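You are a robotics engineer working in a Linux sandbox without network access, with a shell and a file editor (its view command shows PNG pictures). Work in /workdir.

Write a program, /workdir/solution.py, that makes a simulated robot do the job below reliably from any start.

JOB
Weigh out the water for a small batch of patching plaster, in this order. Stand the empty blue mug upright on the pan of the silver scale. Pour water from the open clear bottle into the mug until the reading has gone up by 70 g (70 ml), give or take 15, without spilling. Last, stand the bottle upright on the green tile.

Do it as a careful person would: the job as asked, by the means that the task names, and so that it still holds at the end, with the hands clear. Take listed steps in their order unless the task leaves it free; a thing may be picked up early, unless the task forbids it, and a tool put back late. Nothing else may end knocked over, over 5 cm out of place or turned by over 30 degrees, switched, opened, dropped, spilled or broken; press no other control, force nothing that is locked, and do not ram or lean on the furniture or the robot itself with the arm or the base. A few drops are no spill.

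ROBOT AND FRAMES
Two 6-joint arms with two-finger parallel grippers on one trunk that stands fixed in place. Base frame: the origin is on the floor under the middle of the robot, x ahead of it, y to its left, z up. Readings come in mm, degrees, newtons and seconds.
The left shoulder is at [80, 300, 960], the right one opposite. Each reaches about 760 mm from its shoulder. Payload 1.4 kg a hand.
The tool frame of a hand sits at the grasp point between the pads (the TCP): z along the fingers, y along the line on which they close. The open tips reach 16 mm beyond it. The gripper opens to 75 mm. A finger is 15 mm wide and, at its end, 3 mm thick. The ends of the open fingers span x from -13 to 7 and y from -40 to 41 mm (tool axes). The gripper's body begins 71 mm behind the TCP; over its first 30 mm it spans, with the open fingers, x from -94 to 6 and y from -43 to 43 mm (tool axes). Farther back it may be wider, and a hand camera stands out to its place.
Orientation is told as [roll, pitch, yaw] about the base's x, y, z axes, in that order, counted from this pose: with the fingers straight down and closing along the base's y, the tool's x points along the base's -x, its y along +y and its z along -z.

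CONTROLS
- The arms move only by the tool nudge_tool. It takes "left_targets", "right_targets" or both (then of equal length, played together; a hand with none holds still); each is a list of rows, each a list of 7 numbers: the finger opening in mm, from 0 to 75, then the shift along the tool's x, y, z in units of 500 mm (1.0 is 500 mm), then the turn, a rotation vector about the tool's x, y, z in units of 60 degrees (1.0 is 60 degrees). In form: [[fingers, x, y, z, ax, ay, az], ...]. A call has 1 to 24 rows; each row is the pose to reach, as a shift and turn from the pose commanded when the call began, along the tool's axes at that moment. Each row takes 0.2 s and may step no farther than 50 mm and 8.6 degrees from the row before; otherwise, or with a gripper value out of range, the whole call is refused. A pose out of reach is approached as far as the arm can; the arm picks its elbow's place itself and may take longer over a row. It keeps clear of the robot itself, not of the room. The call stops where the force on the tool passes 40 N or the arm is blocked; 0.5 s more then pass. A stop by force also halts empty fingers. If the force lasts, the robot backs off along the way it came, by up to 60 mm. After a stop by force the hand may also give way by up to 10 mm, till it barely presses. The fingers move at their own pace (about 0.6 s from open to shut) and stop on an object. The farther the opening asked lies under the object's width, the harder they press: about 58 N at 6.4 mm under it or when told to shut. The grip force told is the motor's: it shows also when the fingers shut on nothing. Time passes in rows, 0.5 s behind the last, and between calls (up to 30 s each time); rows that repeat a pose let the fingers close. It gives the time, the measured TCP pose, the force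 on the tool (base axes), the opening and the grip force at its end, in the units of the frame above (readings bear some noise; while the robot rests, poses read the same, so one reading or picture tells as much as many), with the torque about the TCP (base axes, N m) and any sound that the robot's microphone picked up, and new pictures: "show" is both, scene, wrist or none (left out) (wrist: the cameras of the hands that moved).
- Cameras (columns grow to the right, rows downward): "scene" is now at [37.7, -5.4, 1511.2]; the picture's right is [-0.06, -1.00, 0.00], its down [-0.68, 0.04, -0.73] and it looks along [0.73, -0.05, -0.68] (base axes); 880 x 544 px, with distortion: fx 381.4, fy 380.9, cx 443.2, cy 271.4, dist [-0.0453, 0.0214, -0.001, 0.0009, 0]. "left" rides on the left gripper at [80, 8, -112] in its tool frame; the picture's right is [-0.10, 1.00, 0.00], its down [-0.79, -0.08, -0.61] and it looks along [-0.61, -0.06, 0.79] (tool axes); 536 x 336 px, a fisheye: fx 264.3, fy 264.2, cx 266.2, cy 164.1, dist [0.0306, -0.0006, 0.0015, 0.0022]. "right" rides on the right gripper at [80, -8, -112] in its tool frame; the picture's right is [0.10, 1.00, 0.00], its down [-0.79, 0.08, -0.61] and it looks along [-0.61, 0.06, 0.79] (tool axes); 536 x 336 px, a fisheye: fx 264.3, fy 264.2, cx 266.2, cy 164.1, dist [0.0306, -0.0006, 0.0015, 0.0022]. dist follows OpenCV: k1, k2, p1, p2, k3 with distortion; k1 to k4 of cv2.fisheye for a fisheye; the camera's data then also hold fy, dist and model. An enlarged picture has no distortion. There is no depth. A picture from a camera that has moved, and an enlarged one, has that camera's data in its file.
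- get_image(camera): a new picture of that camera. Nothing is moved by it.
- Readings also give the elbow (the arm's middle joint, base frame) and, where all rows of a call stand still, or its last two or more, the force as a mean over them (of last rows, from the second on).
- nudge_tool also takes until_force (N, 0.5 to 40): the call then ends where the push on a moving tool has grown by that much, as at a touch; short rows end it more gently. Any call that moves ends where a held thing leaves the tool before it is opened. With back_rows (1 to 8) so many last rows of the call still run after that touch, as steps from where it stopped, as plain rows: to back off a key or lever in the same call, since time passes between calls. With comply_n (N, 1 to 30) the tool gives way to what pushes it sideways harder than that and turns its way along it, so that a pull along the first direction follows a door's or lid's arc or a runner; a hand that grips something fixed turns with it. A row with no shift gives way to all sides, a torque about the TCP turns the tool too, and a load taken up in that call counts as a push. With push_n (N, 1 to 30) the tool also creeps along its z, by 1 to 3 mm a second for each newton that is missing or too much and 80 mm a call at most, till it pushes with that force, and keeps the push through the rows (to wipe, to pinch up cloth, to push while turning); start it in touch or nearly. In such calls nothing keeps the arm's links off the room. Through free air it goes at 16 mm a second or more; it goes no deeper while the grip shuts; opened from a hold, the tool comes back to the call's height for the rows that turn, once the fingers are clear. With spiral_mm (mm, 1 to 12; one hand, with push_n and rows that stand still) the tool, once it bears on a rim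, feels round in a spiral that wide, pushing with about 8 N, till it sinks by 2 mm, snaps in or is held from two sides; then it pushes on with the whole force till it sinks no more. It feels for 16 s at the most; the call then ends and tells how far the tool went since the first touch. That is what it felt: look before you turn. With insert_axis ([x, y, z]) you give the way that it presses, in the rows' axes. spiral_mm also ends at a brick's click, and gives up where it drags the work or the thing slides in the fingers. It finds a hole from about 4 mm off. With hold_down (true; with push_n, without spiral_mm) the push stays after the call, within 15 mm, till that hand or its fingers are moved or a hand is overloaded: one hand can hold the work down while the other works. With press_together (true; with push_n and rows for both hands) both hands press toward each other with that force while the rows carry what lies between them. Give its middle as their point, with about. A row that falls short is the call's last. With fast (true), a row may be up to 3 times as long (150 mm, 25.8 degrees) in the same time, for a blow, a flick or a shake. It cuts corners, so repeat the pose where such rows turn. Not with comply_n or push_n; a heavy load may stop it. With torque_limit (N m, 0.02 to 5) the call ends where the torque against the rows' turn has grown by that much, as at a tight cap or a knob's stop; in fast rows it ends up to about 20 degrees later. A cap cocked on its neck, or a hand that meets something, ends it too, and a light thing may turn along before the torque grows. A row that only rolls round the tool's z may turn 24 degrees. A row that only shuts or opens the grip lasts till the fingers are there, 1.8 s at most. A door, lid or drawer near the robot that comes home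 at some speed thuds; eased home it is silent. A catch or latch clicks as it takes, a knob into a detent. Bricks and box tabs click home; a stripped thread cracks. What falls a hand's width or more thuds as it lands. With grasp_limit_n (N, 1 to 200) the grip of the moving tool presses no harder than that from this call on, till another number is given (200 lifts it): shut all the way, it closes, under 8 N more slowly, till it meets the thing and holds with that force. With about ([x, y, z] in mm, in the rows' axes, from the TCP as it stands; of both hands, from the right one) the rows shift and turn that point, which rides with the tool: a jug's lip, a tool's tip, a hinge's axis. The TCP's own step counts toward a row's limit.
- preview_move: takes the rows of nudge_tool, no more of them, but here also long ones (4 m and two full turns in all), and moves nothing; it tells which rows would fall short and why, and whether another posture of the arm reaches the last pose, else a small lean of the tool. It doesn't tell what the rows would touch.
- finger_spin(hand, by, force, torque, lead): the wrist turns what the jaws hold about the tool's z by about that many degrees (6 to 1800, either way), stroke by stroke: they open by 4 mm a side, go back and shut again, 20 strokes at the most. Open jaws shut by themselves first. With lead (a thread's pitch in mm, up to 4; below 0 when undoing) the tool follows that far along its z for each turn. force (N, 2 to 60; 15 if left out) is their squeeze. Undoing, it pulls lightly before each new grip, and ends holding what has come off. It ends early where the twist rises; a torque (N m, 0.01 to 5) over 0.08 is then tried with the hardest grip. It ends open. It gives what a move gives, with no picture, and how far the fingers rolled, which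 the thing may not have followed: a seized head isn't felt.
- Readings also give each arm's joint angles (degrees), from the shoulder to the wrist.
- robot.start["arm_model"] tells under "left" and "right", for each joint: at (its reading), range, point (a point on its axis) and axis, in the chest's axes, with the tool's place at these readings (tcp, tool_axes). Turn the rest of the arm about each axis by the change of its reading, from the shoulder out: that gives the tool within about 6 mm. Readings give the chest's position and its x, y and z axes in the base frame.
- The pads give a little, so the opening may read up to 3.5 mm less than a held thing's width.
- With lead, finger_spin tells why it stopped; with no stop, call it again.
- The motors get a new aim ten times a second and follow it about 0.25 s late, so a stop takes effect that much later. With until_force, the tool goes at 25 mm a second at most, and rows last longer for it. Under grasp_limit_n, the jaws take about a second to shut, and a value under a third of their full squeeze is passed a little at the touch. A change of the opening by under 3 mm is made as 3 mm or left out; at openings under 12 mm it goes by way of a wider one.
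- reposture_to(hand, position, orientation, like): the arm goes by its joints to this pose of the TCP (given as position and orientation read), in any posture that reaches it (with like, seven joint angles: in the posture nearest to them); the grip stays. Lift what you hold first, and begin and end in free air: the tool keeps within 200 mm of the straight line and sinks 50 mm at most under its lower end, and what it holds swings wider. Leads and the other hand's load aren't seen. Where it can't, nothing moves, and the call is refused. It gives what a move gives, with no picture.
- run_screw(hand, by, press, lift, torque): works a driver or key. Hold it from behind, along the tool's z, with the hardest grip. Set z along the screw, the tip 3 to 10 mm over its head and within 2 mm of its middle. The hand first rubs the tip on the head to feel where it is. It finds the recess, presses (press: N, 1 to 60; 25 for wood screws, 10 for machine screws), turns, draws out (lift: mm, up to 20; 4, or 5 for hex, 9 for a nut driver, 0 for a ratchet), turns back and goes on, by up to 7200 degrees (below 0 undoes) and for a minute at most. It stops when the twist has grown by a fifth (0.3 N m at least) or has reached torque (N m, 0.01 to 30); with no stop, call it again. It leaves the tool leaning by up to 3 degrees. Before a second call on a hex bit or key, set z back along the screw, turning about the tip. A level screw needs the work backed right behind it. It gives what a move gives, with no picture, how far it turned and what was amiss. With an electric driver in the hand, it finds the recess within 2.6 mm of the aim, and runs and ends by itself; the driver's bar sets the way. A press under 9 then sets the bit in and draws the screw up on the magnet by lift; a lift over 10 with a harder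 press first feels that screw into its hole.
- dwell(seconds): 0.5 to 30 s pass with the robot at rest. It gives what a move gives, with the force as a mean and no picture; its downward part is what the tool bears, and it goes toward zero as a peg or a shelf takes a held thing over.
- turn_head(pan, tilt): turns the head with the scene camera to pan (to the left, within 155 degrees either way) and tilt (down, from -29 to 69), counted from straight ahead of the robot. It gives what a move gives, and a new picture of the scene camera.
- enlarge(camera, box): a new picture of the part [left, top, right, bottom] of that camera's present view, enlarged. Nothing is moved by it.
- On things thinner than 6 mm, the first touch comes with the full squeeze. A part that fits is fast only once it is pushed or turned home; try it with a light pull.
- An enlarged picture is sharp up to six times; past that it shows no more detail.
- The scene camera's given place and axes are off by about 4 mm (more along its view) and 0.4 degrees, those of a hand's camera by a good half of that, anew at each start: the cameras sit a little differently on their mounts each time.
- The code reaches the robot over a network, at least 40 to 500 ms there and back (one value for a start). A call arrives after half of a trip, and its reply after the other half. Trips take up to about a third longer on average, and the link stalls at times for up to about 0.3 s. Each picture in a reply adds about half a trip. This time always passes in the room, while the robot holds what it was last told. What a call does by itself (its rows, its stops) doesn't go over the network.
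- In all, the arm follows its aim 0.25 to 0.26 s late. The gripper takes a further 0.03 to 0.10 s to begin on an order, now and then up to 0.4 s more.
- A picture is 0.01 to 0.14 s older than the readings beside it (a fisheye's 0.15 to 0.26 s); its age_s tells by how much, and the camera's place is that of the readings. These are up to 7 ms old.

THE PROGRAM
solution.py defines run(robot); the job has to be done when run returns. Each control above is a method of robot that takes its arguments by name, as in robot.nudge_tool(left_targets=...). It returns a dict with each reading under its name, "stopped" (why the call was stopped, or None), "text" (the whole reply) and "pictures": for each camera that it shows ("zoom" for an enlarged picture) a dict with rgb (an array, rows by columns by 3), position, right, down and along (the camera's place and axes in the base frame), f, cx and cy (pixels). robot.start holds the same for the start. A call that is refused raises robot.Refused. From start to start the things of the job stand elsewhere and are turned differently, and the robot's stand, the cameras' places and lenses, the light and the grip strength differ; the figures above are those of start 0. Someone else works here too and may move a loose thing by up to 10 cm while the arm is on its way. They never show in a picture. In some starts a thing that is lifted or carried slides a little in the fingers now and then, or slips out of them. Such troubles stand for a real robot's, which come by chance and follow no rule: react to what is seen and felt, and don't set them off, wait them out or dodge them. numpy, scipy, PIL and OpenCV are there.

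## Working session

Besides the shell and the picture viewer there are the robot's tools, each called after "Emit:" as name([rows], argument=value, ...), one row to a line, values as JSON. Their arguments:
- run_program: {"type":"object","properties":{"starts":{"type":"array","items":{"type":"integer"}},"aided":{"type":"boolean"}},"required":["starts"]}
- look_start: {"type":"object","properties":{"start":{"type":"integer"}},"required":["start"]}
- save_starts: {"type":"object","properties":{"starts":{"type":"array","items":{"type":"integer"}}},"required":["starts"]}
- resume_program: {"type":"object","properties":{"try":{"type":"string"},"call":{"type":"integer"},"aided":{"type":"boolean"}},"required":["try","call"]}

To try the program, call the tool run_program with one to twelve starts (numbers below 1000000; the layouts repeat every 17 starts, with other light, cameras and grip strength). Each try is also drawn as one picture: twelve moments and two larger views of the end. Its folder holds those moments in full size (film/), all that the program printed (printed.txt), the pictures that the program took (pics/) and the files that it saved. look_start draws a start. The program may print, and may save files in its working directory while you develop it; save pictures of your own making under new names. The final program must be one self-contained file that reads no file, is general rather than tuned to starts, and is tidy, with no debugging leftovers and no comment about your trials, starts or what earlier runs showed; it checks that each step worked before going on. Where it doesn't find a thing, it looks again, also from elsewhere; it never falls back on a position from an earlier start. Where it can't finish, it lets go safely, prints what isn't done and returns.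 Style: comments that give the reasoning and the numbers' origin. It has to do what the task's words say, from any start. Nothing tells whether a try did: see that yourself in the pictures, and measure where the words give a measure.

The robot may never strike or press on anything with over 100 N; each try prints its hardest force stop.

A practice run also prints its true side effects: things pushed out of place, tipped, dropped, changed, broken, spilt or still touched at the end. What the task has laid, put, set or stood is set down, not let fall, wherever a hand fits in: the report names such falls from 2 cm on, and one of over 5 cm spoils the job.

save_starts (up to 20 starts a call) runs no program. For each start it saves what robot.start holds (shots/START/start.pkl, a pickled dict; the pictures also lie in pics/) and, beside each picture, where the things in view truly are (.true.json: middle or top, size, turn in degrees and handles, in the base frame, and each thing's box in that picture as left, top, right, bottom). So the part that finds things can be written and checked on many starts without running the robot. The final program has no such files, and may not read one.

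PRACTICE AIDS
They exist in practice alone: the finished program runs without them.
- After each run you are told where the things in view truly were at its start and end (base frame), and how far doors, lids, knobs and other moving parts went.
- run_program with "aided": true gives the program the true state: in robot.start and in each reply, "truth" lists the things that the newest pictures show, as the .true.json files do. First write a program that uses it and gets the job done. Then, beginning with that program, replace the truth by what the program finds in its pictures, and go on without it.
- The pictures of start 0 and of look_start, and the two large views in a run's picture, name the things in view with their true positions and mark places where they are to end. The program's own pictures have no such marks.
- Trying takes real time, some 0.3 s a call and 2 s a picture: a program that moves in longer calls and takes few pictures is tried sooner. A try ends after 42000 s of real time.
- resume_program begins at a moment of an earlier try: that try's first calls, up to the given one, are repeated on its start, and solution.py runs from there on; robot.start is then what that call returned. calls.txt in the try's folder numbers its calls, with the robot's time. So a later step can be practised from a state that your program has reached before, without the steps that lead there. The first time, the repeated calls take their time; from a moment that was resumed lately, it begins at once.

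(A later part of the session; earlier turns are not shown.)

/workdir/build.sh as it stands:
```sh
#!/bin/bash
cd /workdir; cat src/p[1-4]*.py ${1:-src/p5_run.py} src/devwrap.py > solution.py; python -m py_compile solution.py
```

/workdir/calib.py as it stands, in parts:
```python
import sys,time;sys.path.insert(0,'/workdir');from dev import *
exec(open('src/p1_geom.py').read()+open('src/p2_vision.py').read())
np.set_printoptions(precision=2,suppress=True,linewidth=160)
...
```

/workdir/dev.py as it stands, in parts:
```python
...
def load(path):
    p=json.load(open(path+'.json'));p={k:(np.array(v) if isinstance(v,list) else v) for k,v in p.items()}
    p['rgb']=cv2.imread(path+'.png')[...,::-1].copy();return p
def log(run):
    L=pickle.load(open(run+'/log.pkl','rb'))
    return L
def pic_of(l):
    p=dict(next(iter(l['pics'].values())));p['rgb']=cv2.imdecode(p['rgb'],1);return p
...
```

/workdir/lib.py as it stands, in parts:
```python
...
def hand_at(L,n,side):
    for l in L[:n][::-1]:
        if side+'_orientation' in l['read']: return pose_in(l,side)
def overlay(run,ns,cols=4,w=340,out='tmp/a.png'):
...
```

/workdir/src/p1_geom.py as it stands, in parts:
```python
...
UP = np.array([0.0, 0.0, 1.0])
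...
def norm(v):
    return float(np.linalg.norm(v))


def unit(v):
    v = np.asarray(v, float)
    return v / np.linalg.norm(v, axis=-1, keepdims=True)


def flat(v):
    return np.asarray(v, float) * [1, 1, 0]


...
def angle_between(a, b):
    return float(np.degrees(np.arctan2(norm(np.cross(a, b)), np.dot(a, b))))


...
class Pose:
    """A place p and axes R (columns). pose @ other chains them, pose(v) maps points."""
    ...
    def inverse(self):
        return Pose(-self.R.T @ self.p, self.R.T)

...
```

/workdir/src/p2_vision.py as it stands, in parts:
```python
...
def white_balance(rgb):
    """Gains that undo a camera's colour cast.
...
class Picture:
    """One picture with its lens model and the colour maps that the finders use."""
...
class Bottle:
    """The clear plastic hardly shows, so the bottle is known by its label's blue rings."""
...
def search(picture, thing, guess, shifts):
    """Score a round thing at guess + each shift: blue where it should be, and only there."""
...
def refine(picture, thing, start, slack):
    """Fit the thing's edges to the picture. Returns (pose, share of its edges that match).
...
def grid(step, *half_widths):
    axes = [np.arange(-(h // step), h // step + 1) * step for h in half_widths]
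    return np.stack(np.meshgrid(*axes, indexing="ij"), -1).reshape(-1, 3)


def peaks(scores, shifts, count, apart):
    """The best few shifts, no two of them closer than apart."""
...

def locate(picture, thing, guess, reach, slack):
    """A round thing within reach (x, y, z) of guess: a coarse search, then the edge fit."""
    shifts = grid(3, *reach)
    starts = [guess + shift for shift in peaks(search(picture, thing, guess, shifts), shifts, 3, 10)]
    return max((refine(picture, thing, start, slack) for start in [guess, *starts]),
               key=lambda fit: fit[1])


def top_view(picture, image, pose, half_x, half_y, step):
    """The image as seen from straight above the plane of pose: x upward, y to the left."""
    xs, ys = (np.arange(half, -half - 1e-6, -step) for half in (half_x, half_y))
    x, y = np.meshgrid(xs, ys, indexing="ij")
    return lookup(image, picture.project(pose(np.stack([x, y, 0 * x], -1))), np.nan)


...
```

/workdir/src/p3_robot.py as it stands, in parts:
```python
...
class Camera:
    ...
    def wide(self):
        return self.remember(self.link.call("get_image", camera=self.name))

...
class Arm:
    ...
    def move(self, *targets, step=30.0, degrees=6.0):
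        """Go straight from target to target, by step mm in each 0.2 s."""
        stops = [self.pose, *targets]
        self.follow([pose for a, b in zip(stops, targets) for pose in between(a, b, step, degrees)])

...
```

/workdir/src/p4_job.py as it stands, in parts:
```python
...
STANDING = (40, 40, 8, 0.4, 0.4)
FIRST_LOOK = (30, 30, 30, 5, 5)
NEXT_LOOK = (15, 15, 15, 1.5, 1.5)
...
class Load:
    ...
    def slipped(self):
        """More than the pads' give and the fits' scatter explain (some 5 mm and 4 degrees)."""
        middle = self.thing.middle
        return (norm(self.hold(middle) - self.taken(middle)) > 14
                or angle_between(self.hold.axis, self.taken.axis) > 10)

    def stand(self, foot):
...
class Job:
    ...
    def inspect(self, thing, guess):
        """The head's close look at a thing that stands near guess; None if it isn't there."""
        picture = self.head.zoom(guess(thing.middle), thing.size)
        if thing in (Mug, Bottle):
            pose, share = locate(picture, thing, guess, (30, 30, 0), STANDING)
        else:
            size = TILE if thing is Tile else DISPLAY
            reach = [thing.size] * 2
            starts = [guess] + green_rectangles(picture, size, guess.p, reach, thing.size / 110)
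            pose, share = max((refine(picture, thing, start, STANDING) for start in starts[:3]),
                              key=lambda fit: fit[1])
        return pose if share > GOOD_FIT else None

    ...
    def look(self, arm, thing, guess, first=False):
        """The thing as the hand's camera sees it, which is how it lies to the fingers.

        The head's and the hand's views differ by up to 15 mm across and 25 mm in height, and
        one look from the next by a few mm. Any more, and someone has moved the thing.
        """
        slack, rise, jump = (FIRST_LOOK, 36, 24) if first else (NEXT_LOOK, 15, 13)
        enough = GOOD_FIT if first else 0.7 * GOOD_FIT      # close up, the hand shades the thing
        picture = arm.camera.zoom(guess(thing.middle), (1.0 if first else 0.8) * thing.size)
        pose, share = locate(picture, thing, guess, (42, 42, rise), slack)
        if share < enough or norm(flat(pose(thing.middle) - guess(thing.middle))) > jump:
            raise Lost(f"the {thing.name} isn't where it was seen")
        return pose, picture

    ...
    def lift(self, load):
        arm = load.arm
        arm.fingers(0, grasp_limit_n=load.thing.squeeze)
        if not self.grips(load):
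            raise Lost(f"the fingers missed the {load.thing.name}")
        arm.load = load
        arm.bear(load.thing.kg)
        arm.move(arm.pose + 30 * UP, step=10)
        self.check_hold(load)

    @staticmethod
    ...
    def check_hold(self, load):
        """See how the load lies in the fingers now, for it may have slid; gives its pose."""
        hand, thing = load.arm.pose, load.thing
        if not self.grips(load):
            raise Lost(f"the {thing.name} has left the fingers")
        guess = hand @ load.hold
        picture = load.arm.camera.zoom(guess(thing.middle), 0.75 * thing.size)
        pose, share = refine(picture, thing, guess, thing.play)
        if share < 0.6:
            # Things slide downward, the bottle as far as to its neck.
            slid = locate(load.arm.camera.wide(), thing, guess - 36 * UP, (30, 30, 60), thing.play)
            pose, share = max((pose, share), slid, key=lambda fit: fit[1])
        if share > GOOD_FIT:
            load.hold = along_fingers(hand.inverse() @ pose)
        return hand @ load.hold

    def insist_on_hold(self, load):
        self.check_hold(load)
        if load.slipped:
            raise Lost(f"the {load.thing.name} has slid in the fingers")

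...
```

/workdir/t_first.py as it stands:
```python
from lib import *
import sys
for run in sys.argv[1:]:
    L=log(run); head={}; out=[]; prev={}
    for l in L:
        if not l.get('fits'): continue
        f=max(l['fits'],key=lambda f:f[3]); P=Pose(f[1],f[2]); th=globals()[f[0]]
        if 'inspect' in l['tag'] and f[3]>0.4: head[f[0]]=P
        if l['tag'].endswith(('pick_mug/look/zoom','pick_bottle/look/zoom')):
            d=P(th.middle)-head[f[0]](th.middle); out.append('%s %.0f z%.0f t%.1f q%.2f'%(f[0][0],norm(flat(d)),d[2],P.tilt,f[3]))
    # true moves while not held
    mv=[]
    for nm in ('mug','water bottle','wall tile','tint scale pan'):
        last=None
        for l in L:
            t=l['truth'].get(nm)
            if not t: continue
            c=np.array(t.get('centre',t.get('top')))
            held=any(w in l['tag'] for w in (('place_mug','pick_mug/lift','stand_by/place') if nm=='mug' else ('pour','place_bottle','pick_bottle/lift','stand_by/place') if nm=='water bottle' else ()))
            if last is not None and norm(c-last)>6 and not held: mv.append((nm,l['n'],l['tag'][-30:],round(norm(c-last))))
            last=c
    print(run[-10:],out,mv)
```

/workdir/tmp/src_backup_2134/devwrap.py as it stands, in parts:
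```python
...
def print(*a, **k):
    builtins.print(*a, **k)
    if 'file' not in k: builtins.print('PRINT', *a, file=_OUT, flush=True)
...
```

```bash
cd /workdir && grep -B6 PRINT runs/008_start3/dev.txt | head -8 | cut -c1-200;  grep -B6 PRINT runs/008_start7/dev.txt | head -8| cut -c1-200; cat > t_hold.py <<'EOF'
from lib import *
import sys
for run in sys.argv[1:]:
    L=log(run); out={'Mug':[], 'DentedBottle':[]}
    for l in L:
        fs=[f for f in l.get('fits',[]) if f[3]>0.4]
        if fs:
            f=max(fs,key=lambda f:f[3]); th=globals()[f[0]]
            if 'approach' in l['tag']: last=Pose(f[1],f[2])
            if 'check_hold' in l['tag']:
                side='left' if f[0]=='Mug' else 'right'
                h=hand_at(L,l['n'],side).inverse()@Pose(f[1],f[2])
                out[f[0]].append((norm(h(th.middle)-taken(th.middle)),angle_between(h.axis,taken.axis),f[3]))
        if l['tag'].endswith('lift/fingers'): taken=hand_at(L,l['n'],'left' if 'mug' in l['tag'] else 'right').inverse()@last
    print(run[-10:],'mug',' '.join('%.0f/%.0f'%x[:2] for x in out['Mug']),'| bottle max',np.max(out['DentedBottle'],0)[:2] if out['DentedBottle'] else '')
EOF
python t_hold.py runs/00[89]_*
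```

```text
8 t 16.5 next_step/pick_mug/move l 15 [ 308.5  273.4 1018.2] F [ 2.3 -1.2  4.7] w 54.0 0.0 q [139.  32.  90.  -0.]
    9 pick_mug/look/zoom Mug [421.  251.9 873. ] axis [4.2 0.6] tilt 4.2 q 0.61 err [ 13.4  -2.3 -21.6] truetilt 0
10 t 20.0 next_step/pick_mug/approach/settle/move l 10 [393.8 222.2 991.1] F [-3.3  3.1 -3.4] w 54.0 0.0 q [130.  19.  95.   6.]
11 t 21.0 next_step/pick_mug/approach/settle/move l 1 [399.7 217.1 998.6] F [-1.4  0.5 -0.6] w 54.0 0.1 q [128.  19.  95.   6.]
12 t 22.3 next_step/pick_mug/approach/settle/move l 1 [400.1 218.3 998.6] F [-2.3  1.4 -3.1] w 54.0 0.1 q [128.  19.  96.   6.]
    13 pick_mug/approach/look/zoom Mug [409.6 259.2 882.1] axis [4.3 0. ] tilt 4.3 q 0.78 err [  2.1   4.5 -12.5] truetilt 0
PRINT Looking afresh, because the mug isn't where it was seen.
--
67 t 76.9 next_step/pick_bottle/approach/settle/move r 1 [ 628.2 -116.9  997.5] F [-0.8  0.4  1.1] w 75.0 0.1 q [ 96. -16.  89.  -1.]
68 t 77.7 next_step/pick_bottle/approach/settle/move r 1 [ 628.8 -117.4  998.2] F [-0.7 -1.5  0. ] w 75.0 0.0 q [ 96. -17.  89.  -1.]
    69 pick_bottle/approach/look/zoom Bottle [ 633.6 -116.9  912.7] axis [-4.  -0.7] tilt 4.1 q 0.47 err [-2.1  2.9 17.5] truetilt 0
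70 t 78.8 next_step/pick_bottle/approach/settle/move r 1 [ 629.4 -116.7  999.6] F [-8.8 -3.2 -1.3] w 75.0 0.1 q [ 96. -17.  89.  -1.]
71 t 79.7 next_step/pick_bottle/approach/settle/move r 1 [ 631.6 -117.8 1003.5] F [-1.6 -0.2 -1. ] w 75.0 0.0 q [ 95. -17.  90.  -1.]
    72 pick_bottle/approach/look/zoom Bottle [677.8 -95.6 915.7] axis [-4.1 -0.8] tilt 4.2 q 0.13 err [41.9 24.1 20.4] truetilt 0
PRINT Looking afresh, because the bottle isn't where it was seen.
--
008_start1 mug 3/3 3/3 4/7 4/6 | bottle max [35.7 15. ]
008_start3 mug 3/6 3/6 3/6 3/10 3/10 | bottle max [11.5  6.2]
008_start4 mug 10/6 10/6 10/6 10/6 | bottle max [4.3 1.2]
008_start5 mug 5/3 5/4 5/3 5/3 | bottle max [3.9 2.2]
008_start7 mug 1/7 1/7 1/7 1/8 | bottle max [8.9 5.4]
09_start10 mug 3/7 3/7 2/7 2/7 | bottle max [4.3 2.9]
09_start11 mug 3/3 3/3 3/3 4/3 | bottle max 
09_start12 mug 3/2 3/2 3/1 2/1 | bottle max [4.3 2.2]
09_start13 mug 3/1 3/1 2/1 3/0 | bottle max [11.7  8.3]
09_start14 mug 4/1 4/1 4/1 4/1 | bottle max [4.6 2.9]
09_start15 mug 3/2 3/2 3/2 4/2 | bottle max [5.8 2.3]
09_start16 mug 6/10 6/10 5/10 6/10 | bottle max [4.3 2.4]
009_start8 mug 2/7 2/7 2/7 3/7 | bottle max [17.5  7.4]
009_start9 mug 6/7 6/7 7/6 7/6 | bottle max [31.1  3.7]
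```

```bash
cd /workdir && rm -f tmp/a.png && python - <<'EOF'
from lib import *
A=log('runs/008_start7');B=log('runs/008_start3');C=log('runs/009_start8')
L=[A[68],A[71],B[8],B[12]]
for l in C:
    if 'check_hold' in l['tag'] and l.get('fits') and l['fits'][0][0]=='DentedBottle' and ('trickle' not in l['tag']): print(l['n'],l['tag'],[(round(f[3],2),(hand_at(C,l['n'],'right').inverse()@Pose(f[1],f[2]))(Bottle.middle)) for f in l['fits']])
overlay(L,[1,2,3,4],cols=4,w=300)
EOF
```

```text
69 next_step/pick_bottle/lift/check_hold/zoom [(np.float64(0.59), array([-21.6,  -0.1, -10. ]))]
70 next_step/pick_bottle/lift/check_hold/wide [(np.float64(0.5), array([-35.1,   2.2,  -2.1]))]
74 next_step/pour/insist_on_hold/check_hold/zoom [(np.float64(0.65), array([-23.2,  -0.2,  -9.4]))]
76 next_step/pour/insist_on_hold/check_hold/zoom [(np.float64(0.65), array([-22.6,  -0.4,  -9.7]))]
79 next_step/pour/insist_on_hold/check_hold/zoom [(np.float64(0.67), array([-22.4,  -1.2, -10.1]))]
197 next_step/place_bottle/place/check_hold/zoom [(np.float64(0.61), array([-22.9,  -0.2,  -9.5]))]
200 next_step/place_bottle/place/check_hold/zoom [(np.float64(0.67), array([-22.7,  -0.3,  -9.2]))]
203 next_step/place_bottle/place/check_hold/zoom [(np.float64(0.67), array([-22.7,  -0.2,  -9.7]))]
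```

View /workdir/tmp/a.png

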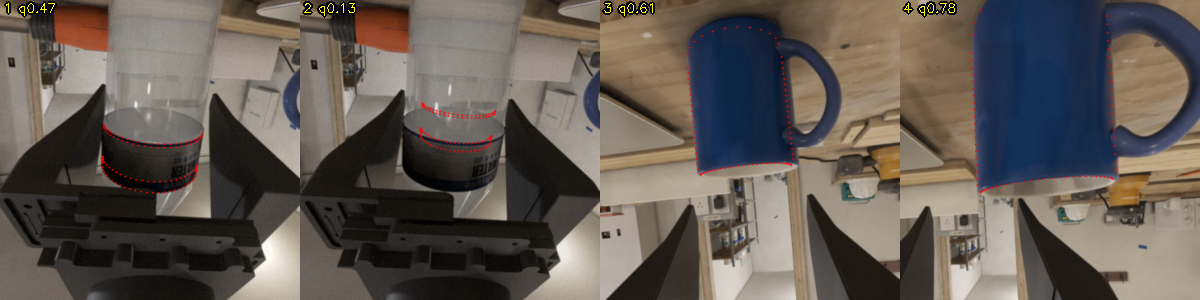

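```bash
cd /workdir && python - <<'EOF'
p='src/p2_vision.py'; s=open(p).read()
a=s[s.index('def locate('):s.index('def top_view(')]
s=s.replace(a,'''def best_fit(picture, thing, starts, slack):
    return max((refine(picture, thing, start, slack) for start in starts), key=lambda fit: fit[1])


def locate(picture, thing, guess, reach, slack):
    """A round thing within reach (x, y, z) of guess: a coarse search, then the edge fit."""
    shifts = grid(3, *reach)
    found = peaks(search(picture, thing, guess, shifts), shifts, 3, 10)
    pose, share = best_fit(picture, thing, [guess, *(guess + shift for shift in found)], slack)
    # The distance is what a fit gets wrong most easily, so nearer and farther are tried too.
    away = np.sign(reach) * unit(pose(thing.middle) - picture.eye)
    starts = [Pose(pose(thing.middle) + step * away, guess.R) @ Pose(-thing.middle)
              for step in (-12, 12)]
    return max((pose, share), best_fit(picture, thing, starts, slack), key=lambda fit: fit[1])


''')
open(p,'w').write(s)
p='src/p4_job.py'; s=open(p).read()
s=s.replace('''            pose, share = max((refine(picture, thing, start, STANDING) for start in starts[:3]),
                              key=lambda fit: fit[1])
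''','''            pose, share = best_fit(picture, thing, starts[:3], STANDING)
''')
s=s.replace('''        if share < 0.6:
            # Things slide downward, the bottle as far as to its neck.
            slid = locate(load.arm.camera.wide(), thing, guess - 36 * UP, (30, 30, 60), thing.play)
            pose, share = max((pose, share), slid, key=lambda fit: fit[1])
''','''        if share < 0.55:
            # Things slide downward, the bottle as far as to its neck.
            slid = locate(load.arm.camera.wide(), thing, guess - 36 * UP, (30, 30, 60), thing.play)
            if slid[1] > share + 0.15:
                pose, share = slid
''')
s=s.replace('''        arm.move(arm.pose + 30 * UP, step=10)
        self.check_hold(load)
''','''        arm.move(arm.pose + 30 * UP, step=10)
        self.insist_on_hold(load)
''')
s=s.replace('''        """More than the pads' give and the fits' scatter explain (some 5 mm and 4 degrees)."""
        middle = self.thing.middle
        return (norm(self.hold(middle) - self.taken(middle)) > 14
                or angle_between(self.hold.axis, self.taken.axis) > 10)
''','''        """Has it moved by clearly more than the pads' give and the fits' scatter explain?"""
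        middle = self.thing.middle
        return (norm(self.hold(middle) - self.taken(middle)) > 16
                or angle_between(self.hold.axis, self.taken.axis) > 2 * self.thing.play[4])
''')
s=s.replace("(FIRST_LOOK, 36, 24) if first else (NEXT_LOOK, 15, 13)","(FIRST_LOOK, 48, 24) if first else (NEXT_LOOK, 15, 14)")
s=s.replace("differ by up to 15 mm across and 25 mm in height","differ by up to 15 mm across and 40 mm in height")
open(p,'w').write(s)
EOF
cat > t_look.py <<'EOF'
# replay all hand-camera looks with the present code
from lib import *
import sys,pickle,time
for run in sys.argv[1:]:
    n=int(run.split('start')[1]); st=pickle.load(open(f'shots/{n}/start.pkl','rb'))
    G={c:white_balance(st['pictures'][c]['rgb']) for c in ('scene','left','right')}
    L=log(run); head={}; out=[]; guess=None
    for l in L:
        if not l.get('fits'): continue
        f=max(l['fits'],key=lambda f:f[3]); P=Pose(f[1],f[2]); th=globals()[f[0]]
        if 'inspect' in l['tag'] and f[3]>0.4: head[f[0]]=P
        if '/look/' in l['tag'] and 'pick' in l['tag']:
            first='approach' not in l['tag']; p=Picture(pic_of(l),G['left' if th is Mug else 'right'])
            g=head[f[0]] if first else guess
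            t0=time.time(); pose,q=locate(p,th,g,(42,42,48 if first else 15),FIRST_LOOK if first else NEXT_LOOK); t0=time.time()-t0
            d=pose(th.middle)-g(th.middle)
            out.append('%s%.0f/%.2f'%('| '+f[0][0] if first else '',norm(flat(d)),q)); guess=pose
    print(run[-10:],' '.join(out),'t %.1f'%t0)
EOF
python t_look.py runs/00[89]_*
```

```text
008_start1 | M7/0.97 3/0.99 1/0.97 2/0.87 | B4/0.95 4/0.91 0/0.92 1/0.82 3/0.76 1/0.74 | B4/0.96 4/0.92 0/0.92 1/0.80 3/0.75 1/0.77 t 0.2
008_start3 | M10/0.87 2/0.88 | M10/0.85 1/0.88 2/0.90 2/0.86 3/0.90 0/0.90 | B2/0.96 3/0.95 0/0.95 2/0.88 1/0.88 0/0.69 t 0.2
008_start4 | M6/0.88 1/0.93 2/0.97 1/0.97 3/0.87 1/0.90 | B4/0.93 2/0.90 2/0.93 0/0.85 2/0.74 2/0.76 t 0.2
008_start5 | M6/0.93 2/0.94 1/0.96 4/0.96 1/0.94 1/0.95 | B3/0.96 2/0.94 4/0.89 0/0.88 1/0.75 t 0.2
008_start7 | M10/0.98 2/0.96 1/1.00 | B11/0.95 3/0.90 2/0.90 0/0.90 1/0.83 2/0.66 0/0.54 0/0.63 | B11/0.95 3/0.91 2/0.90 0/0.90 1/0.80 2/0.62 0/0.62 t 0.2
09_start10 | M11/0.94 3/0.88 1/0.87 1/0.85 1/0.88 2/0.95 1/0.95 1/0.96 | B12/0.95 0/0.93 1/0.86 1/0.74 t 0.2
09_start11 | M2/0.96 5/1.00 3/0.99 5/0.95 2/0.95 | B4/0.92 | B3/0.93 | B3/0.93 | B3/0.94 | B4/0.93 | B4/0.95 | B4/0.93 | B4/0.92 | B4/0.92 | B4/0.93 | B3/0.93 t 0.2
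09_start12 | M9/0.91 3/0.91 0/0.91 2/0.93 0/0.91 | B4/0.96 3/0.95 1/0.94 0/0.93 1/0.70 t 0.2
09_start13 | M7/0.88 6/0.96 2/0.96 2/0.95 1/0.93 1/0.93 1/0.95 | B2/0.94 2/0.92 1/0.92 1/0.87 2/0.67 2/0.70 1/0.69 t 0.2
09_start14 | M53/0.93 | M15/0.91 1/0.97 2/0.98 3/0.94 1/0.95 | B3/0.97 2/0.93 1/0.94 1/0.89 0/0.89 1/0.73 t 0.2
09_start15 | M4/0.90 1/0.93 2/0.87 1/0.88 1/0.86 | B15/0.96 1/0.95 1/0.90 0/0.77 t 0.2
09_start16 | M4/0.89 51/0.52 | M3/0.89 2/0.94 2/0.94 | B11/0.94 3/0.95 1/0.94 1/0.91 1/0.90 1/0.68 t 0.2
009_start8 | M5/0.88 3/0.91 2/0.91 3/0.90 | B8/0.96 1/0.94 2/0.88 1/0.89 2/0.78 t 0.2
009_start9 | M6/0.94 0/0.82 2/0.93 | B4/0.96 2/0.94 1/0.94 1/0.90 3/0.76 1/0.68 | B5/0.96 2/0.95 0/0.94 3/0.92 2/0.72 0/0.65 t 0.2
```

```bash
cd /workdir && ./build.sh
```

```text
(no output)
```

Emit:
run_program(starts=[11,145,139,113,111,116,122,133,140,150], aided=true)

```text
start 11: the program ran to its end; ended at 223 s after 224 calls; force stops 0; side effects: none; picture: runs/013_start11/film.png
truly, at the start (base frame, mm): mug middle [577.0, 213.0, 942.0], turned -21.0 degrees; tint scale pan top [667.0, 50.0, 913.0], turned -90.0 degrees; water bottle middle [718.0, -226.0, 991.0], turned 132.0 degrees; wall tile middle [513.0, -147.0, 899.0], turned 90.0 degrees; water bottle cap middle [629.0, -250.0, 901.0], turned -90.0 degrees; small mixing paddle middle [626.0, -400.0, 908.0], turned -90.0 degrees; tint scale tare button middle [563.0, -5.0, 914.0], slid to -0.0 (shut 0.0, open 2.0); tint scale middle [649.0, 50.0, 904.0], turned -90.0 degrees; right worktop cabinet top drawer middle [744.0, -520.0, 774.0], slid to 0.0 (shut 0.0, open 439.0); proud brass screw middle [820.0, -330.0, 948.0], slid to 0.0 (shut 0.0, open 21.0); proud black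 screw middle [820.0, -260.0, 948.0], slid to 0.0 (shut 0.0, open 21.0); middle worktop cabinet drawer middle [744.0, 85.0, 774.0], slid to 0.0 (shut 0.0, open 439.0)
truly, at the end (base frame, mm): mug middle [686.0, 32.0, 960.0], turned -38.0 degrees; tint scale pan top [667.0, 50.0, 913.0], turned -90.0 degrees; water bottle middle [520.0, -152.0, 999.0], turned 133.0 degrees; wall tile middle [513.0, -147.0, 899.0], turned 90.0 degrees; small mixing paddle middle [626.0, -400.0, 908.0], turned -90.0 degrees
truly, parts that move: tint scale tare button slides from 0 (shut) to 2 (open) mm: -0 at the start, -0 to -0 on the way, -0 at the end; right worktop cabinet top drawer slides from 0 (shut) to 439 (open) mm: 0 at the start, 0 to 0 on the way, 0 at the end; proud brass screw slides from 0 (shut) to 21 (open) mm: 0 at the start, 0 to 0 on the way, 0 at the end; proud black screw slides from 0 (shut) to 21 (open) mm: 0 at the start, 0 to 0 on the way, 0 at the end; middle worktop cabinet drawer slides from 0 (shut) to 439 (open) mm: 0 at the start, 0 to 0 on the way, 0 at the end; moisture meter switch slides from 0 (shut) to 14 (open) mm: 0 at the start, 0 to 0 on the way, 0 at the end; sunk screw slides from 0 (shut) to 21 (open) mm: 18.9 at the start, 18.9 to 18.9 on the way, 18.9 at the end; cordless drill direction switch slides from 0 (shut) to 14 (open) mm: 0 at the start, 0 to 0 on the way, 0 at the end
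Done: 69 g of water.

start 145: the program ran to its end; ended at 168 s after 211 calls; force stops 0; side effects: none; picture: runs/013_start145/film.png
truly, at the start (base frame, mm): mug middle [545.0, 260.0, 942.0], turned -173.0 degrees; tint scale pan top [638.0, 112.0, 913.0], turned -90.0 degrees; water bottle middle [724.0, -185.0, 991.0], turned 88.0 degrees; wall tile middle [529.0, -53.0, 899.0], turned 170.0 degrees; small mixing paddle middle [597.0, -338.0, 908.0], turned -90.0 degrees; water bottle cap middle [600.0, -188.0, 901.0], turned -90.0 degrees; tint scale tare button middle [534.0, 57.0, 914.0], slid to -0.0 (shut 0.0, open 2.0); tint scale middle [620.0, 112.0, 904.0], turned -90.0 degrees; right worktop cabinet top drawer middle [744.0, -520.0, 774.0], slid to 0.0 (shut 0.0, open 439.0); proud brass screw middle [820.0, -330.0, 948.0], slid to 0.0 (shut 0.0, open 21.0); proud black screw middle [820.0, -260.0, 948.0], slid to 0.0 (shut 0.0, open 21.0)
truly, at the end (base frame, mm): mug middle [628.0, 115.0, 960.0], turned 164.0 degrees; tint scale pan top [638.0, 112.0, 913.0], turned -90.0 degrees; water bottle middle [528.0, -51.0, 999.0], turned 106.0 degrees; wall tile middle [529.0, -53.0, 899.0], turned 170.0 degrees; small mixing paddle middle [597.0, -338.0, 908.0], turned -90.0 degrees
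truly, parts that move: tint scale tare button slides from 0 (shut) to 2 (open) mm: -0 at the start, -0 to -0 on the way, -0 at the end; right worktop cabinet top drawer slides from 0 (shut) to 439 (open) mm: 0 at the start, 0 to 0 on the way, 0 at the end; proud brass screw slides from 0 (shut) to 21 (open) mm: 0 at the start, 0 to 0 on the way, 0 at the end; proud black screw slides from 0 (shut) to 21 (open) mm: 0 at the start, 0 to 0 on the way, 0 at the end; middle worktop cabinet drawer slides from 0 (shut) to 439 (open) mm: 0 at the start, 0 to 0 on the way, 0 at the end; moisture meter switch slides from 0 (shut) to 14 (open) mm: 0 at the start, 0 to 0 on the way, 0 at the end; cordless drill direction switch slides from 0 (shut) to 14 (open) mm: 0 at the start, 0 to 0 on the way, 0 at the end; heat gun switch slides from 0 (shut) to 14 (open) mm: 0 at the start, 0 to 0 on the way, 0 at the end
Done: 70 g of water.

start 139: the program ran to its end; ended at 273 s after 215 calls; force stops 0; side effects: none; picture: runs/013_start139/film.png
truly, at the start (base frame, mm): mug middle [403.0, 272.0, 942.0], turned 115.0 degrees; tint scale pan top [538.0, 47.0, 913.0], turned -90.0 degrees; water bottle middle [529.0, -112.0, 991.0], turned 70.0 degrees; wall tile middle [408.0, -150.0, 899.0], turned 68.0 degrees; water bottle cap middle [500.0, -253.0, 901.0], turned -90.0 degrees; small mixing paddle middle [497.0, -403.0, 908.0], turned -90.0 degrees; tint scale tare button middle [434.0, -8.0, 914.0], slid to -0.0 (shut 0.0, open 2.0); tint scale middle [520.0, 47.0, 904.0], turned -90.0 degrees; proud black screw middle [720.0, -310.0, 948.0], slid to 0.0 (shut 0.0, open 21.0); proud brass screw middle [720.0, -380.0, 948.0], slid to 0.0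 (shut 0.0, open 21.0); sunk screw middle [720.0, -450.0, 929.0], slid to 18.9 (shut 0.0, open 21.0); right worktop cabinet top drawer middle [644.0, -570.0, 774.0], slid to 0.0 (shut 0.0, open 439.0)
truly, at the end (base frame, mm): mug middle [536.0, 60.0, 960.0], turned 98.0 degrees; tint scale pan top [538.0, 47.0, 913.0], turned -90.0 degrees; water bottle middle [404.0, -151.0, 999.0], turned 73.0 degrees; wall tile middle [408.0, -150.0, 899.0], turned 68.0 degrees; small mixing paddle middle [497.0, -403.0, 908.0], turned -90.0 degrees; water bottle cap middle [500.0, -253.0, 901.0], turned -90.0 degrees
truly, parts that move: tint scale tare button slides from 0 (shut) to 2 (open) mm: -0 at the start, -0 to -0 on the way, -0 at the end; proud black screw slides from 0 (shut) to 21 (open) mm: 0 at the start, 0 to 0 on the way, 0 at the end; proud brass screw slides from 0 (shut) to 21 (open) mm: 0 at the start, 0 to 0 on the way, 0 at the end; sunk screw slides from 0 (shut) to 21 (open) mm: 18.9 at the start, 18.9 to 18.9 on the way, 18.9 at the end; right worktop cabinet top drawer slides from 0 (shut) to 439 (open) mm: 0 at the start, 0 to 0 on the way, 0 at the end; middle worktop cabinet drawer slides from 0 (shut) to 439 (open) mm: 0 at the start, 0 to 0 on the way, 0 at the end; moisture meter switch slides from 0 (shut) to 14 (open) mm: 0 at the start, 0 to 0 on the way, 0 at the end
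Done: 69 g of water.

start 113: the program ran to its end; ended at 182 s after 236 calls; force stops 0; side effects: none; picture: runs/013_start113/film.png
truly, at the start (base frame, mm): mug middle [577.0, 213.0, 942.0], turned -21.0 degrees; tint scale pan top [667.0, 50.0, 913.0], turned -90.0 degrees; water bottle middle [718.0, -226.0, 991.0], turned 132.0 degrees; wall tile middle [513.0, -147.0, 899.0], turned 90.0 degrees; water bottle cap middle [629.0, -250.0, 901.0], turned -90.0 degrees; small mixing paddle middle [626.0, -400.0, 908.0], turned -90.0 degrees; tint scale tare button middle [563.0, -5.0, 914.0], slid to -0.0 (shut 0.0, open 2.0); tint scale middle [649.0, 50.0, 904.0], turned -90.0 degrees; right worktop cabinet top drawer middle [744.0, -520.0, 774.0], slid to 0.0 (shut 0.0, open 439.0); middle worktop cabinet drawer middle [744.0, 85.0, 774.0], slid to 0.0 (shut 0.0, open 439.0); proud brass screw middle [820.0, -330.0, 948.0], slid to 0.0 (shut 0.0, open 21.0); proud black screw middle [820.0, -260.0, 948.0], slid to 0.0 (shut 0.0, open 21.0)
truly, at the end (base frame, mm): mug middle [690.0, 41.0, 960.0], turned -26.0 degrees; tint scale pan top [667.0, 50.0, 913.0], turned -90.0 degrees; water bottle middle [512.0, -152.0, 999.0], turned 143.0 degrees; wall tile middle [513.0, -147.0, 899.0], turned 90.0 degrees; small mixing paddle middle [626.0, -400.0, 908.0], turned -90.0 degrees
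truly, parts that move: tint scale tare button slides from 0 (shut) to 2 (open) mm: -0 at the start, -0 to -0 on the way, -0 at the end; right worktop cabinet top drawer slides from 0 (shut) to 439 (open) mm: 0 at the start, 0 to 0 on the way, 0 at the end; middle worktop cabinet drawer slides from 0 (shut) to 439 (open) mm: 0 at the start, 0 to 0 on the way, 0 at the end; proud brass screw slides from 0 (shut) to 21 (open) mm: 0 at the start, 0 to 0 on the way, 0 at the end; proud black screw slides from 0 (shut) to 21 (open) mm: 0 at the start, 0 to 0 on the way, 0 at the end; moisture meter switch slides from 0 (shut) to 14 (open) mm: 0 at the start, 0 to 0 on the way, 0 at the end; sunk screw slides from 0 (shut) to 21 (open) mm: 18.9 at the start, 18.9 to 18.9 on the way, 18.9 at the end; cordless drill direction switch slides from 0 (shut) to 14 (open) mm: 0 at the start, 0 to 0 on the way, 0 at the end
Done: 69 g of water.

start 111: the program ran to its end; ended at 279 s after 325 calls; force stops 0; side effects: none; picture: runs/013_start111/film.png
truly, at the start (base frame, mm): mug middle [545.0, 260.0, 942.0], turned -173.0 degrees; tint scale pan top [638.0, 112.0, 913.0], turned -90.0 degrees; water bottle middle [724.0, -185.0, 991.0], turned 88.0 degrees; wall tile middle [529.0, -53.0, 899.0], turned 170.0 degrees; small mixing paddle middle [597.0, -338.0, 908.0], turned -90.0 degrees; water bottle cap middle [600.0, -188.0, 901.0], turned -90.0 degrees; tint scale tare button middle [534.0, 57.0, 914.0], slid to -0.0 (shut 0.0, open 2.0); tint scale middle [620.0, 112.0, 904.0], turned -90.0 degrees; right worktop cabinet top drawer middle [744.0, -520.0, 774.0], slid to 0.0 (shut 0.0, open 439.0); proud brass screw middle [820.0, -330.0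, 948.0], slid to 0.0 (shut 0.0, open 21.0); proud black screw middle [820.0, -260.0, 948.0], slid to 0.0 (shut 0.0, open 21.0)
truly, at the end (base frame, mm): mug middle [623.0, 114.0, 960.0], turned 178.0 degrees; tint scale pan top [638.0, 112.0, 913.0], turned -90.0 degrees; water bottle middle [525.0, -54.0, 999.0], turned 99.0 degrees; wall tile middle [529.0, -53.0, 899.0], turned 170.0 degrees; small mixing paddle middle [597.0, -338.0, 908.0], turned -90.0 degrees
truly, parts that move: tint scale tare button slides from 0 (shut) to 2 (open) mm: -0 at the start, -0 to -0 on the way, -0 at the end; right worktop cabinet top drawer slides from 0 (shut) to 439 (open) mm: 0 at the start, 0 to 0 on the way, 0 at the end; proud brass screw slides from 0 (shut) to 21 (open) mm: 0 at the start, 0 to 0 on the way, 0 at the end; proud black screw slides from 0 (shut) to 21 (open) mm: 0 at the start, 0 to 0 on the way, 0 at the end; middle worktop cabinet drawer slides from 0 (shut) to 439 (open) mm: 0 at the start, 0 to 0 on the way, 0 at the end; moisture meter switch slides from 0 (shut) to 14 (open) mm: 0 at the start, 0 to 0 on the way, 0 at the end; cordless drill direction switch slides from 0 (shut) to 14 (open) mm: 0 at the start, 0 to 0 on the way, 0 at the end
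Done: 68 g of water.

start 116: the program ran to its end; ended at 205 s after 229 calls; force stops 0; side effects: none; picture: runs/013_start116/film.png
truly, at the start (base frame, mm): mug middle [476.0, 274.0, 942.0], turned -104.0 degrees; tint scale pan top [488.0, 6.0, 913.0], turned -90.0 degrees; water bottle middle [496.0, -135.0, 991.0], turned -99.0 degrees; wall tile middle [348.0, -215.0, 899.0], turned 102.0 degrees; small mixing paddle middle [447.0, -444.0, 908.0], turned -90.0 degrees; water bottle cap middle [450.0, -294.0, 901.0], turned -90.0 degrees; tint scale middle [470.0, 6.0, 904.0], turned -90.0 degrees; tint scale tare button middle [384.0, -49.0, 914.0], slid to -0.0 (shut 0.0, open 2.0); filled drywall patch middle [700.0, 320.0, 901.0], turned -86.0 degrees; cordless drill direction switch middle [634.0, -577.0, 927.0], slid to 0.0 (shut 0.0, open 14.0); middle worktop cabinet drawer middle [594.0, 85.0, 774.0], slid to 0.0 (shut 0.0, open 439.0); right worktop cabinet top drawer middle [594.0, -520.0, 774.0], slid to 0.0 (shut 0.0, open 439.0)
truly, at the end (base frame, mm): mug middle [480.0, 4.0, 960.0], turned -141.0 degrees; tint scale pan top [488.0, 6.0, 913.0], turned -90.0 degrees; water bottle middle [348.0, -214.0, 999.0], turned -97.0 degrees; wall tile middle [348.0, -215.0, 899.0], turned 102.0 degrees; small mixing paddle middle [447.0, -444.0, 908.0], turned -90.0 degrees; water bottle cap middle [450.0, -294.0, 901.0], turned -90.0 degrees; cordless drill direction switch middle [634.0, -577.0, 927.0], slid to 0.0 (shut 0.0, open 14.0)
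truly, parts that move: tint scale tare button slides from 0 (shut) to 2 (open) mm: -0 at the start, -0 to -0 on the way, -0 at the end; cordless drill direction switch slides from 0 (shut) to 14 (open) mm: 0 at the start, 0 to 0 on the way, 0 at the end; middle worktop cabinet drawer slides from 0 (shut) to 439 (open) mm: 0 at the start, 0 to 0 on the way, 0 at the end; right worktop cabinet top drawer slides from 0 (shut) to 439 (open) mm: 0 at the start, 0 to 0 on the way, 0 at the end; left worktop cabinet top drawer slides from 0 (shut) to 439 (open) mm: 0 at the start, 0 to 0 on the way, 0 at the end; moisture meter switch slides from 0 (shut) to 14 (open) mm: 0 at the start, 0 to 0 on the way, 0 at the end; proud black screw slides from 0 (shut) to 21 (open) mm: 0 at the start, 0 to 0 on the way, 0 at the end; proud brass screw slides from 0 (shut) to 21 (open) mm: 0 at the start, 0 to 0 on the way, 0 at the end
Looking afresh, because the mug isn't where it was seen.
Done: 70 g of water.

start 122: the program ran to its end; ended at 195 s after 231 calls; force stops 0; side effects: none; picture: runs/013_start122/film.png
truly, at the start (base frame, mm): mug middle [403.0, 272.0, 942.0], turned 115.0 degrees; tint scale pan top [538.0, 47.0, 913.0], turned -90.0 degrees; water bottle middle [529.0, -112.0, 991.0], turned 70.0 degrees; wall tile middle [408.0, -150.0, 899.0], turned 68.0 degrees; water bottle cap middle [500.0, -253.0, 901.0], turned -90.0 degrees; small mixing paddle middle [497.0, -403.0, 908.0], turned -90.0 degrees; tint scale tare button middle [434.0, -8.0, 914.0], slid to -0.0 (shut 0.0, open 2.0); tint scale middle [520.0, 47.0, 904.0], turned -90.0 degrees; proud black screw middle [720.0, -310.0, 948.0], slid to 0.0 (shut 0.0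, open 21.0); proud brass screw middle [720.0, -380.0, 948.0], slid to 0.0 (shut 0.0, open 21.0); right worktop cabinet top drawer middle [644.0, -570.0, 774.0], slid to 0.0 (shut 0.0, open 439.0)
truly, at the end (base frame, mm): mug middle [536.0, 56.0, 960.0], turned 99.0 degrees; tint scale pan top [538.0, 47.0, 913.0], turned -90.0 degrees; water bottle middle [406.0, -152.0, 999.0], turned 71.0 degrees; wall tile middle [408.0, -150.0, 899.0], turned 68.0 degrees; small mixing paddle middle [497.0, -403.0, 908.0], turned -90.0 degrees; water bottle cap middle [500.0, -253.0, 901.0], turned -90.0 degrees
truly, parts that move: tint scale tare button slides from 0 (shut) to 2 (open) mm: -0 at the start, -0 to -0 on the way, -0 at the end; proud black screw slides from 0 (shut) to 21 (open) mm: 0 at the start, 0 to 0 on the way, 0 at the end; proud brass screw slides from 0 (shut) to 21 (open) mm: 0 at the start, 0 to 0 on the way, 0 at the end; right worktop cabinet top drawer slides from 0 (shut) to 439 (open) mm: 0 at the start, 0 to 0 on the way, 0 at the end; middle worktop cabinet drawer slides from 0 (shut) to 439 (open) mm: 0 at the start, 0 to 0 on the way, 0 at the end; moisture meter switch slides from 0 (shut) to 14 (open) mm: 0 at the start, 0 to 0 on the way, 0 at the end
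Done: 72 g of water.

start 133: the program ran to its end; ended at 247 s after 214 calls; force stops 0; side effects: none; picture: runs/013_start133/film.png
truly, at the start (base frame, mm): mug middle [476.0, 274.0, 942.0], turned -104.0 degrees; tint scale pan top [488.0, 6.0, 913.0], turned -90.0 degrees; water bottle middle [496.0, -135.0, 991.0], turned -99.0 degrees; wall tile middle [348.0, -215.0, 899.0], turned 102.0 degrees; small mixing paddle middle [447.0, -444.0, 908.0], turned -90.0 degrees; water bottle cap middle [450.0, -294.0, 901.0], turned -90.0 degrees; tint scale middle [470.0, 6.0, 904.0], turned -90.0 degrees; tint scale tare button middle [384.0, -49.0, 914.0], slid to -0.0 (shut 0.0, open 2.0); filled drywall patch middle [700.0, 320.0, 901.0], turned -86.0 degrees; cordless drill direction switch middle [634.0, -577.0, 927.0], slid to 0.0 (shut 0.0, open 14.0); right worktop cabinet top drawer middle [594.0, -520.0, 774.0], slid to 0.0 (shut 0.0, open 439.0); middle worktop cabinet drawer middle [594.0, 85.0, 774.0], slid to 0.0 (shut 0.0, open 439.0)
truly, at the end (base frame, mm): mug middle [480.0, 2.0, 960.0], turned -142.0 degrees; tint scale pan top [488.0, 6.0, 913.0], turned -90.0 degrees; water bottle middle [349.0, -215.0, 999.0], turned -96.0 degrees; wall tile middle [348.0, -215.0, 899.0], turned 102.0 degrees; small mixing paddle middle [447.0, -444.0, 908.0], turned -90.0 degrees; water bottle cap middle [450.0, -294.0, 901.0], turned -90.0 degrees; cordless drill direction switch middle [634.0, -577.0, 927.0], slid to 0.0 (shut 0.0, open 14.0)
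truly, parts that move: tint scale tare button slides from 0 (shut) to 2 (open) mm: -0 at the start, -0 to -0 on the way, -0 at the end; cordless drill direction switch slides from 0 (shut) to 14 (open) mm: 0 at the start, 0 to 0 on the way, 0 at the end; right worktop cabinet top drawer slides from 0 (shut) to 439 (open) mm: 0 at the start, 0 to 0 on the way, 0 at the end; middle worktop cabinet drawer slides from 0 (shut) to 439 (open) mm: 0 at the start, 0 to 0 on the way, 0 at the end; left worktop cabinet top drawer slides from 0 (shut) to 439 (open) mm: 0 at the start, 0 to 0 on the way, 0 at the end; proud black screw slides from 0 (shut) to 21 (open) mm: 0 at the start, 0 to 0 on the way, 0 at the end; moisture meter switch slides from 0 (shut) to 14 (open) mm: 0 at the start, 0 to 0 on the way, 0 at the end; proud brass screw slides from 0 (shut) to 21 (open) mm: 0 at the start, 0 to 0 on the way, 0 at the end
Done: 69 g of water.

start 140: the program ran to its end; ended at 291 s after 399 calls; force stops 0; side effects: none; picture: runs/013_start140/film.png
truly, at the start (base frame, mm): mug middle [556.0, 229.0, 942.0], turned 87.0 degrees; tint scale pan top [638.0, 14.0, 913.0], turned -90.0 degrees; water bottle middle [699.0, -151.0, 991.0], turned 20.0 degrees; wall tile middle [520.0, -176.0, 899.0], turned -90.0 degrees; water bottle cap middle [600.0, -286.0, 901.0], turned -90.0 degrees; small mixing paddle middle [597.0, -436.0, 908.0], turned -90.0 degrees; tint scale tare button middle [534.0, -41.0, 914.0], slid to -0.0 (shut 0.0, open 2.0); tint scale middle [620.0, 14.0, 904.0], turned -90.0 degrees; right worktop cabinet top drawer middle [744.0, -520.0, 774.0], slid to 0.0 (shut 0.0, open 439.0); middle worktop cabinet drawer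 middle [744.0, 85.0, 774.0], slid to 0.0 (shut 0.0, open 439.0); proud brass screw middle [820.0, -330.0, 948.0], slid to 0.0 (shut 0.0, open 21.0); proud black screw middle [820.0, -260.0, 948.0], slid to 0.0 (shut 0.0, open 21.0)
truly, at the end (base frame, mm): mug middle [648.0, 26.0, 960.0], turned 75.0 degrees; tint scale pan top [638.0, 14.0, 913.0], turned -90.0 degrees; water bottle middle [519.0, -178.0, 999.0], turned 37.0 degrees; wall tile middle [520.0, -176.0, 899.0], turned -90.0 degrees; small mixing paddle middle [597.0, -436.0, 908.0], turned -90.0 degrees
truly, parts that move: tint scale tare button slides from 0 (shut) to 2 (open) mm: -0 at the start, -0 to -0 on the way, -0 at the end; right worktop cabinet top drawer slides from 0 (shut) to 439 (open) mm: 0 at the start, 0 to 0 on the way, 0 at the end; middle worktop cabinet drawer slides from 0 (shut) to 439 (open) mm: 0 at the start, 0 to 0 on the way, 0 at the end; proud brass screw slides from 0 (shut) to 21 (open) mm: 0 at the start, 0 to 0 on the way, 0 at the end; proud black screw slides from 0 (shut) to 21 (open) mm: 0 at the start, 0 to 0 on the way, 0 at the end; moisture meter switch slides from 0 (shut) to 14 (open) mm: 0 at the start, 0 to 0 on the way, 0 at the end; cordless drill direction switch slides from 0 (shut) to 14 (open) mm: 0 at the start, 0 to 0 on the way, 0 at the end; sunk screw slides from 0 (shut) to 21 (open) mm: 18.9 at the start, 18.9 to 18.9 on the way, 18.9 at the end
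Looking afresh, because the scale shows no steady reading.
Done: 69 g of water.

start 150: the program ran to its end; ended at 173 s after 239 calls; force stops 0; side effects: none; picture: runs/013_start150/film.png
truly, at the start (base frame, mm): mug middle [476.0, 274.0, 942.0], turned -104.0 degrees; tint scale pan top [488.0, 6.0, 913.0], turned -90.0 degrees; water bottle middle [496.0, -135.0, 991.0], turned -99.0 degrees; wall tile middle [348.0, -215.0, 899.0], turned 102.0 degrees; small mixing paddle middle [447.0, -444.0, 908.0], turned -90.0 degrees; water bottle cap middle [450.0, -294.0, 901.0], turned -90.0 degrees; tint scale middle [470.0, 6.0, 904.0], turned -90.0 degrees; tint scale tare button middle [384.0, -49.0, 914.0], slid to -0.0 (shut 0.0, open 2.0); filled drywall patch middle [700.0, 320.0, 901.0], turned -86.0 degrees; cordless drill direction switch middle [634.0, -577.0, 927.0], slid to 0.0 (shut 0.0, open 14.0); middle worktop cabinet drawer middle [594.0, 85.0, 774.0], slid to 0.0 (shut 0.0, open 439.0); right worktop cabinet top drawer middle [594.0, -520.0, 774.0], slid to 0.0 (shut 0.0, open 439.0)
truly, at the end (base frame, mm): mug middle [480.0, -1.0, 960.0], turned -138.0 degrees; tint scale pan top [488.0, 6.0, 913.0], turned -90.0 degrees; water bottle middle [344.0, -218.0, 999.0], turned -102.0 degrees; wall tile middle [348.0, -215.0, 899.0], turned 102.0 degrees; small mixing paddle middle [447.0, -444.0, 908.0], turned -90.0 degrees; water bottle cap middle [450.0, -294.0, 901.0], turned -90.0 degrees; cordless drill direction switch middle [634.0, -577.0, 927.0], slid to 0.0 (shut 0.0, open 14.0)
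truly, parts that move: tint scale tare button slides from 0 (shut) to 2 (open) mm: -0 at the start, -0 to -0 on the way, -0 at the end; cordless drill direction switch slides from 0 (shut) to 14 (open) mm: 0 at the start, 0 to 0 on the way, 0 at the end; middle worktop cabinet drawer slides from 0 (shut) to 439 (open) mm: 0 at the start, 0 to 0 on the way, 0 at the end; right worktop cabinet top drawer slides from 0 (shut) to 439 (open) mm: 0 at the start, 0 to 0 on the way, 0 at the end; left worktop cabinet top drawer slides from 0 (shut) to 439 (open) mm: 0 at the start, 0 to 0 on the way, 0 at the end; proud black screw slides from 0 (shut) to 21 (open) mm: 0 at the start, 0 to 0 on the way, 0 at the end; moisture meter switch slides from 0 (shut) to 14 (open) mm: 0 at the start, 0 to 0 on the way, 0 at the end; proud brass screw slides from 0 (shut) to 21 (open) mm: 0 at the start, 0 to 0 on the way, 0 at the end
Done: 70 g of water.
```

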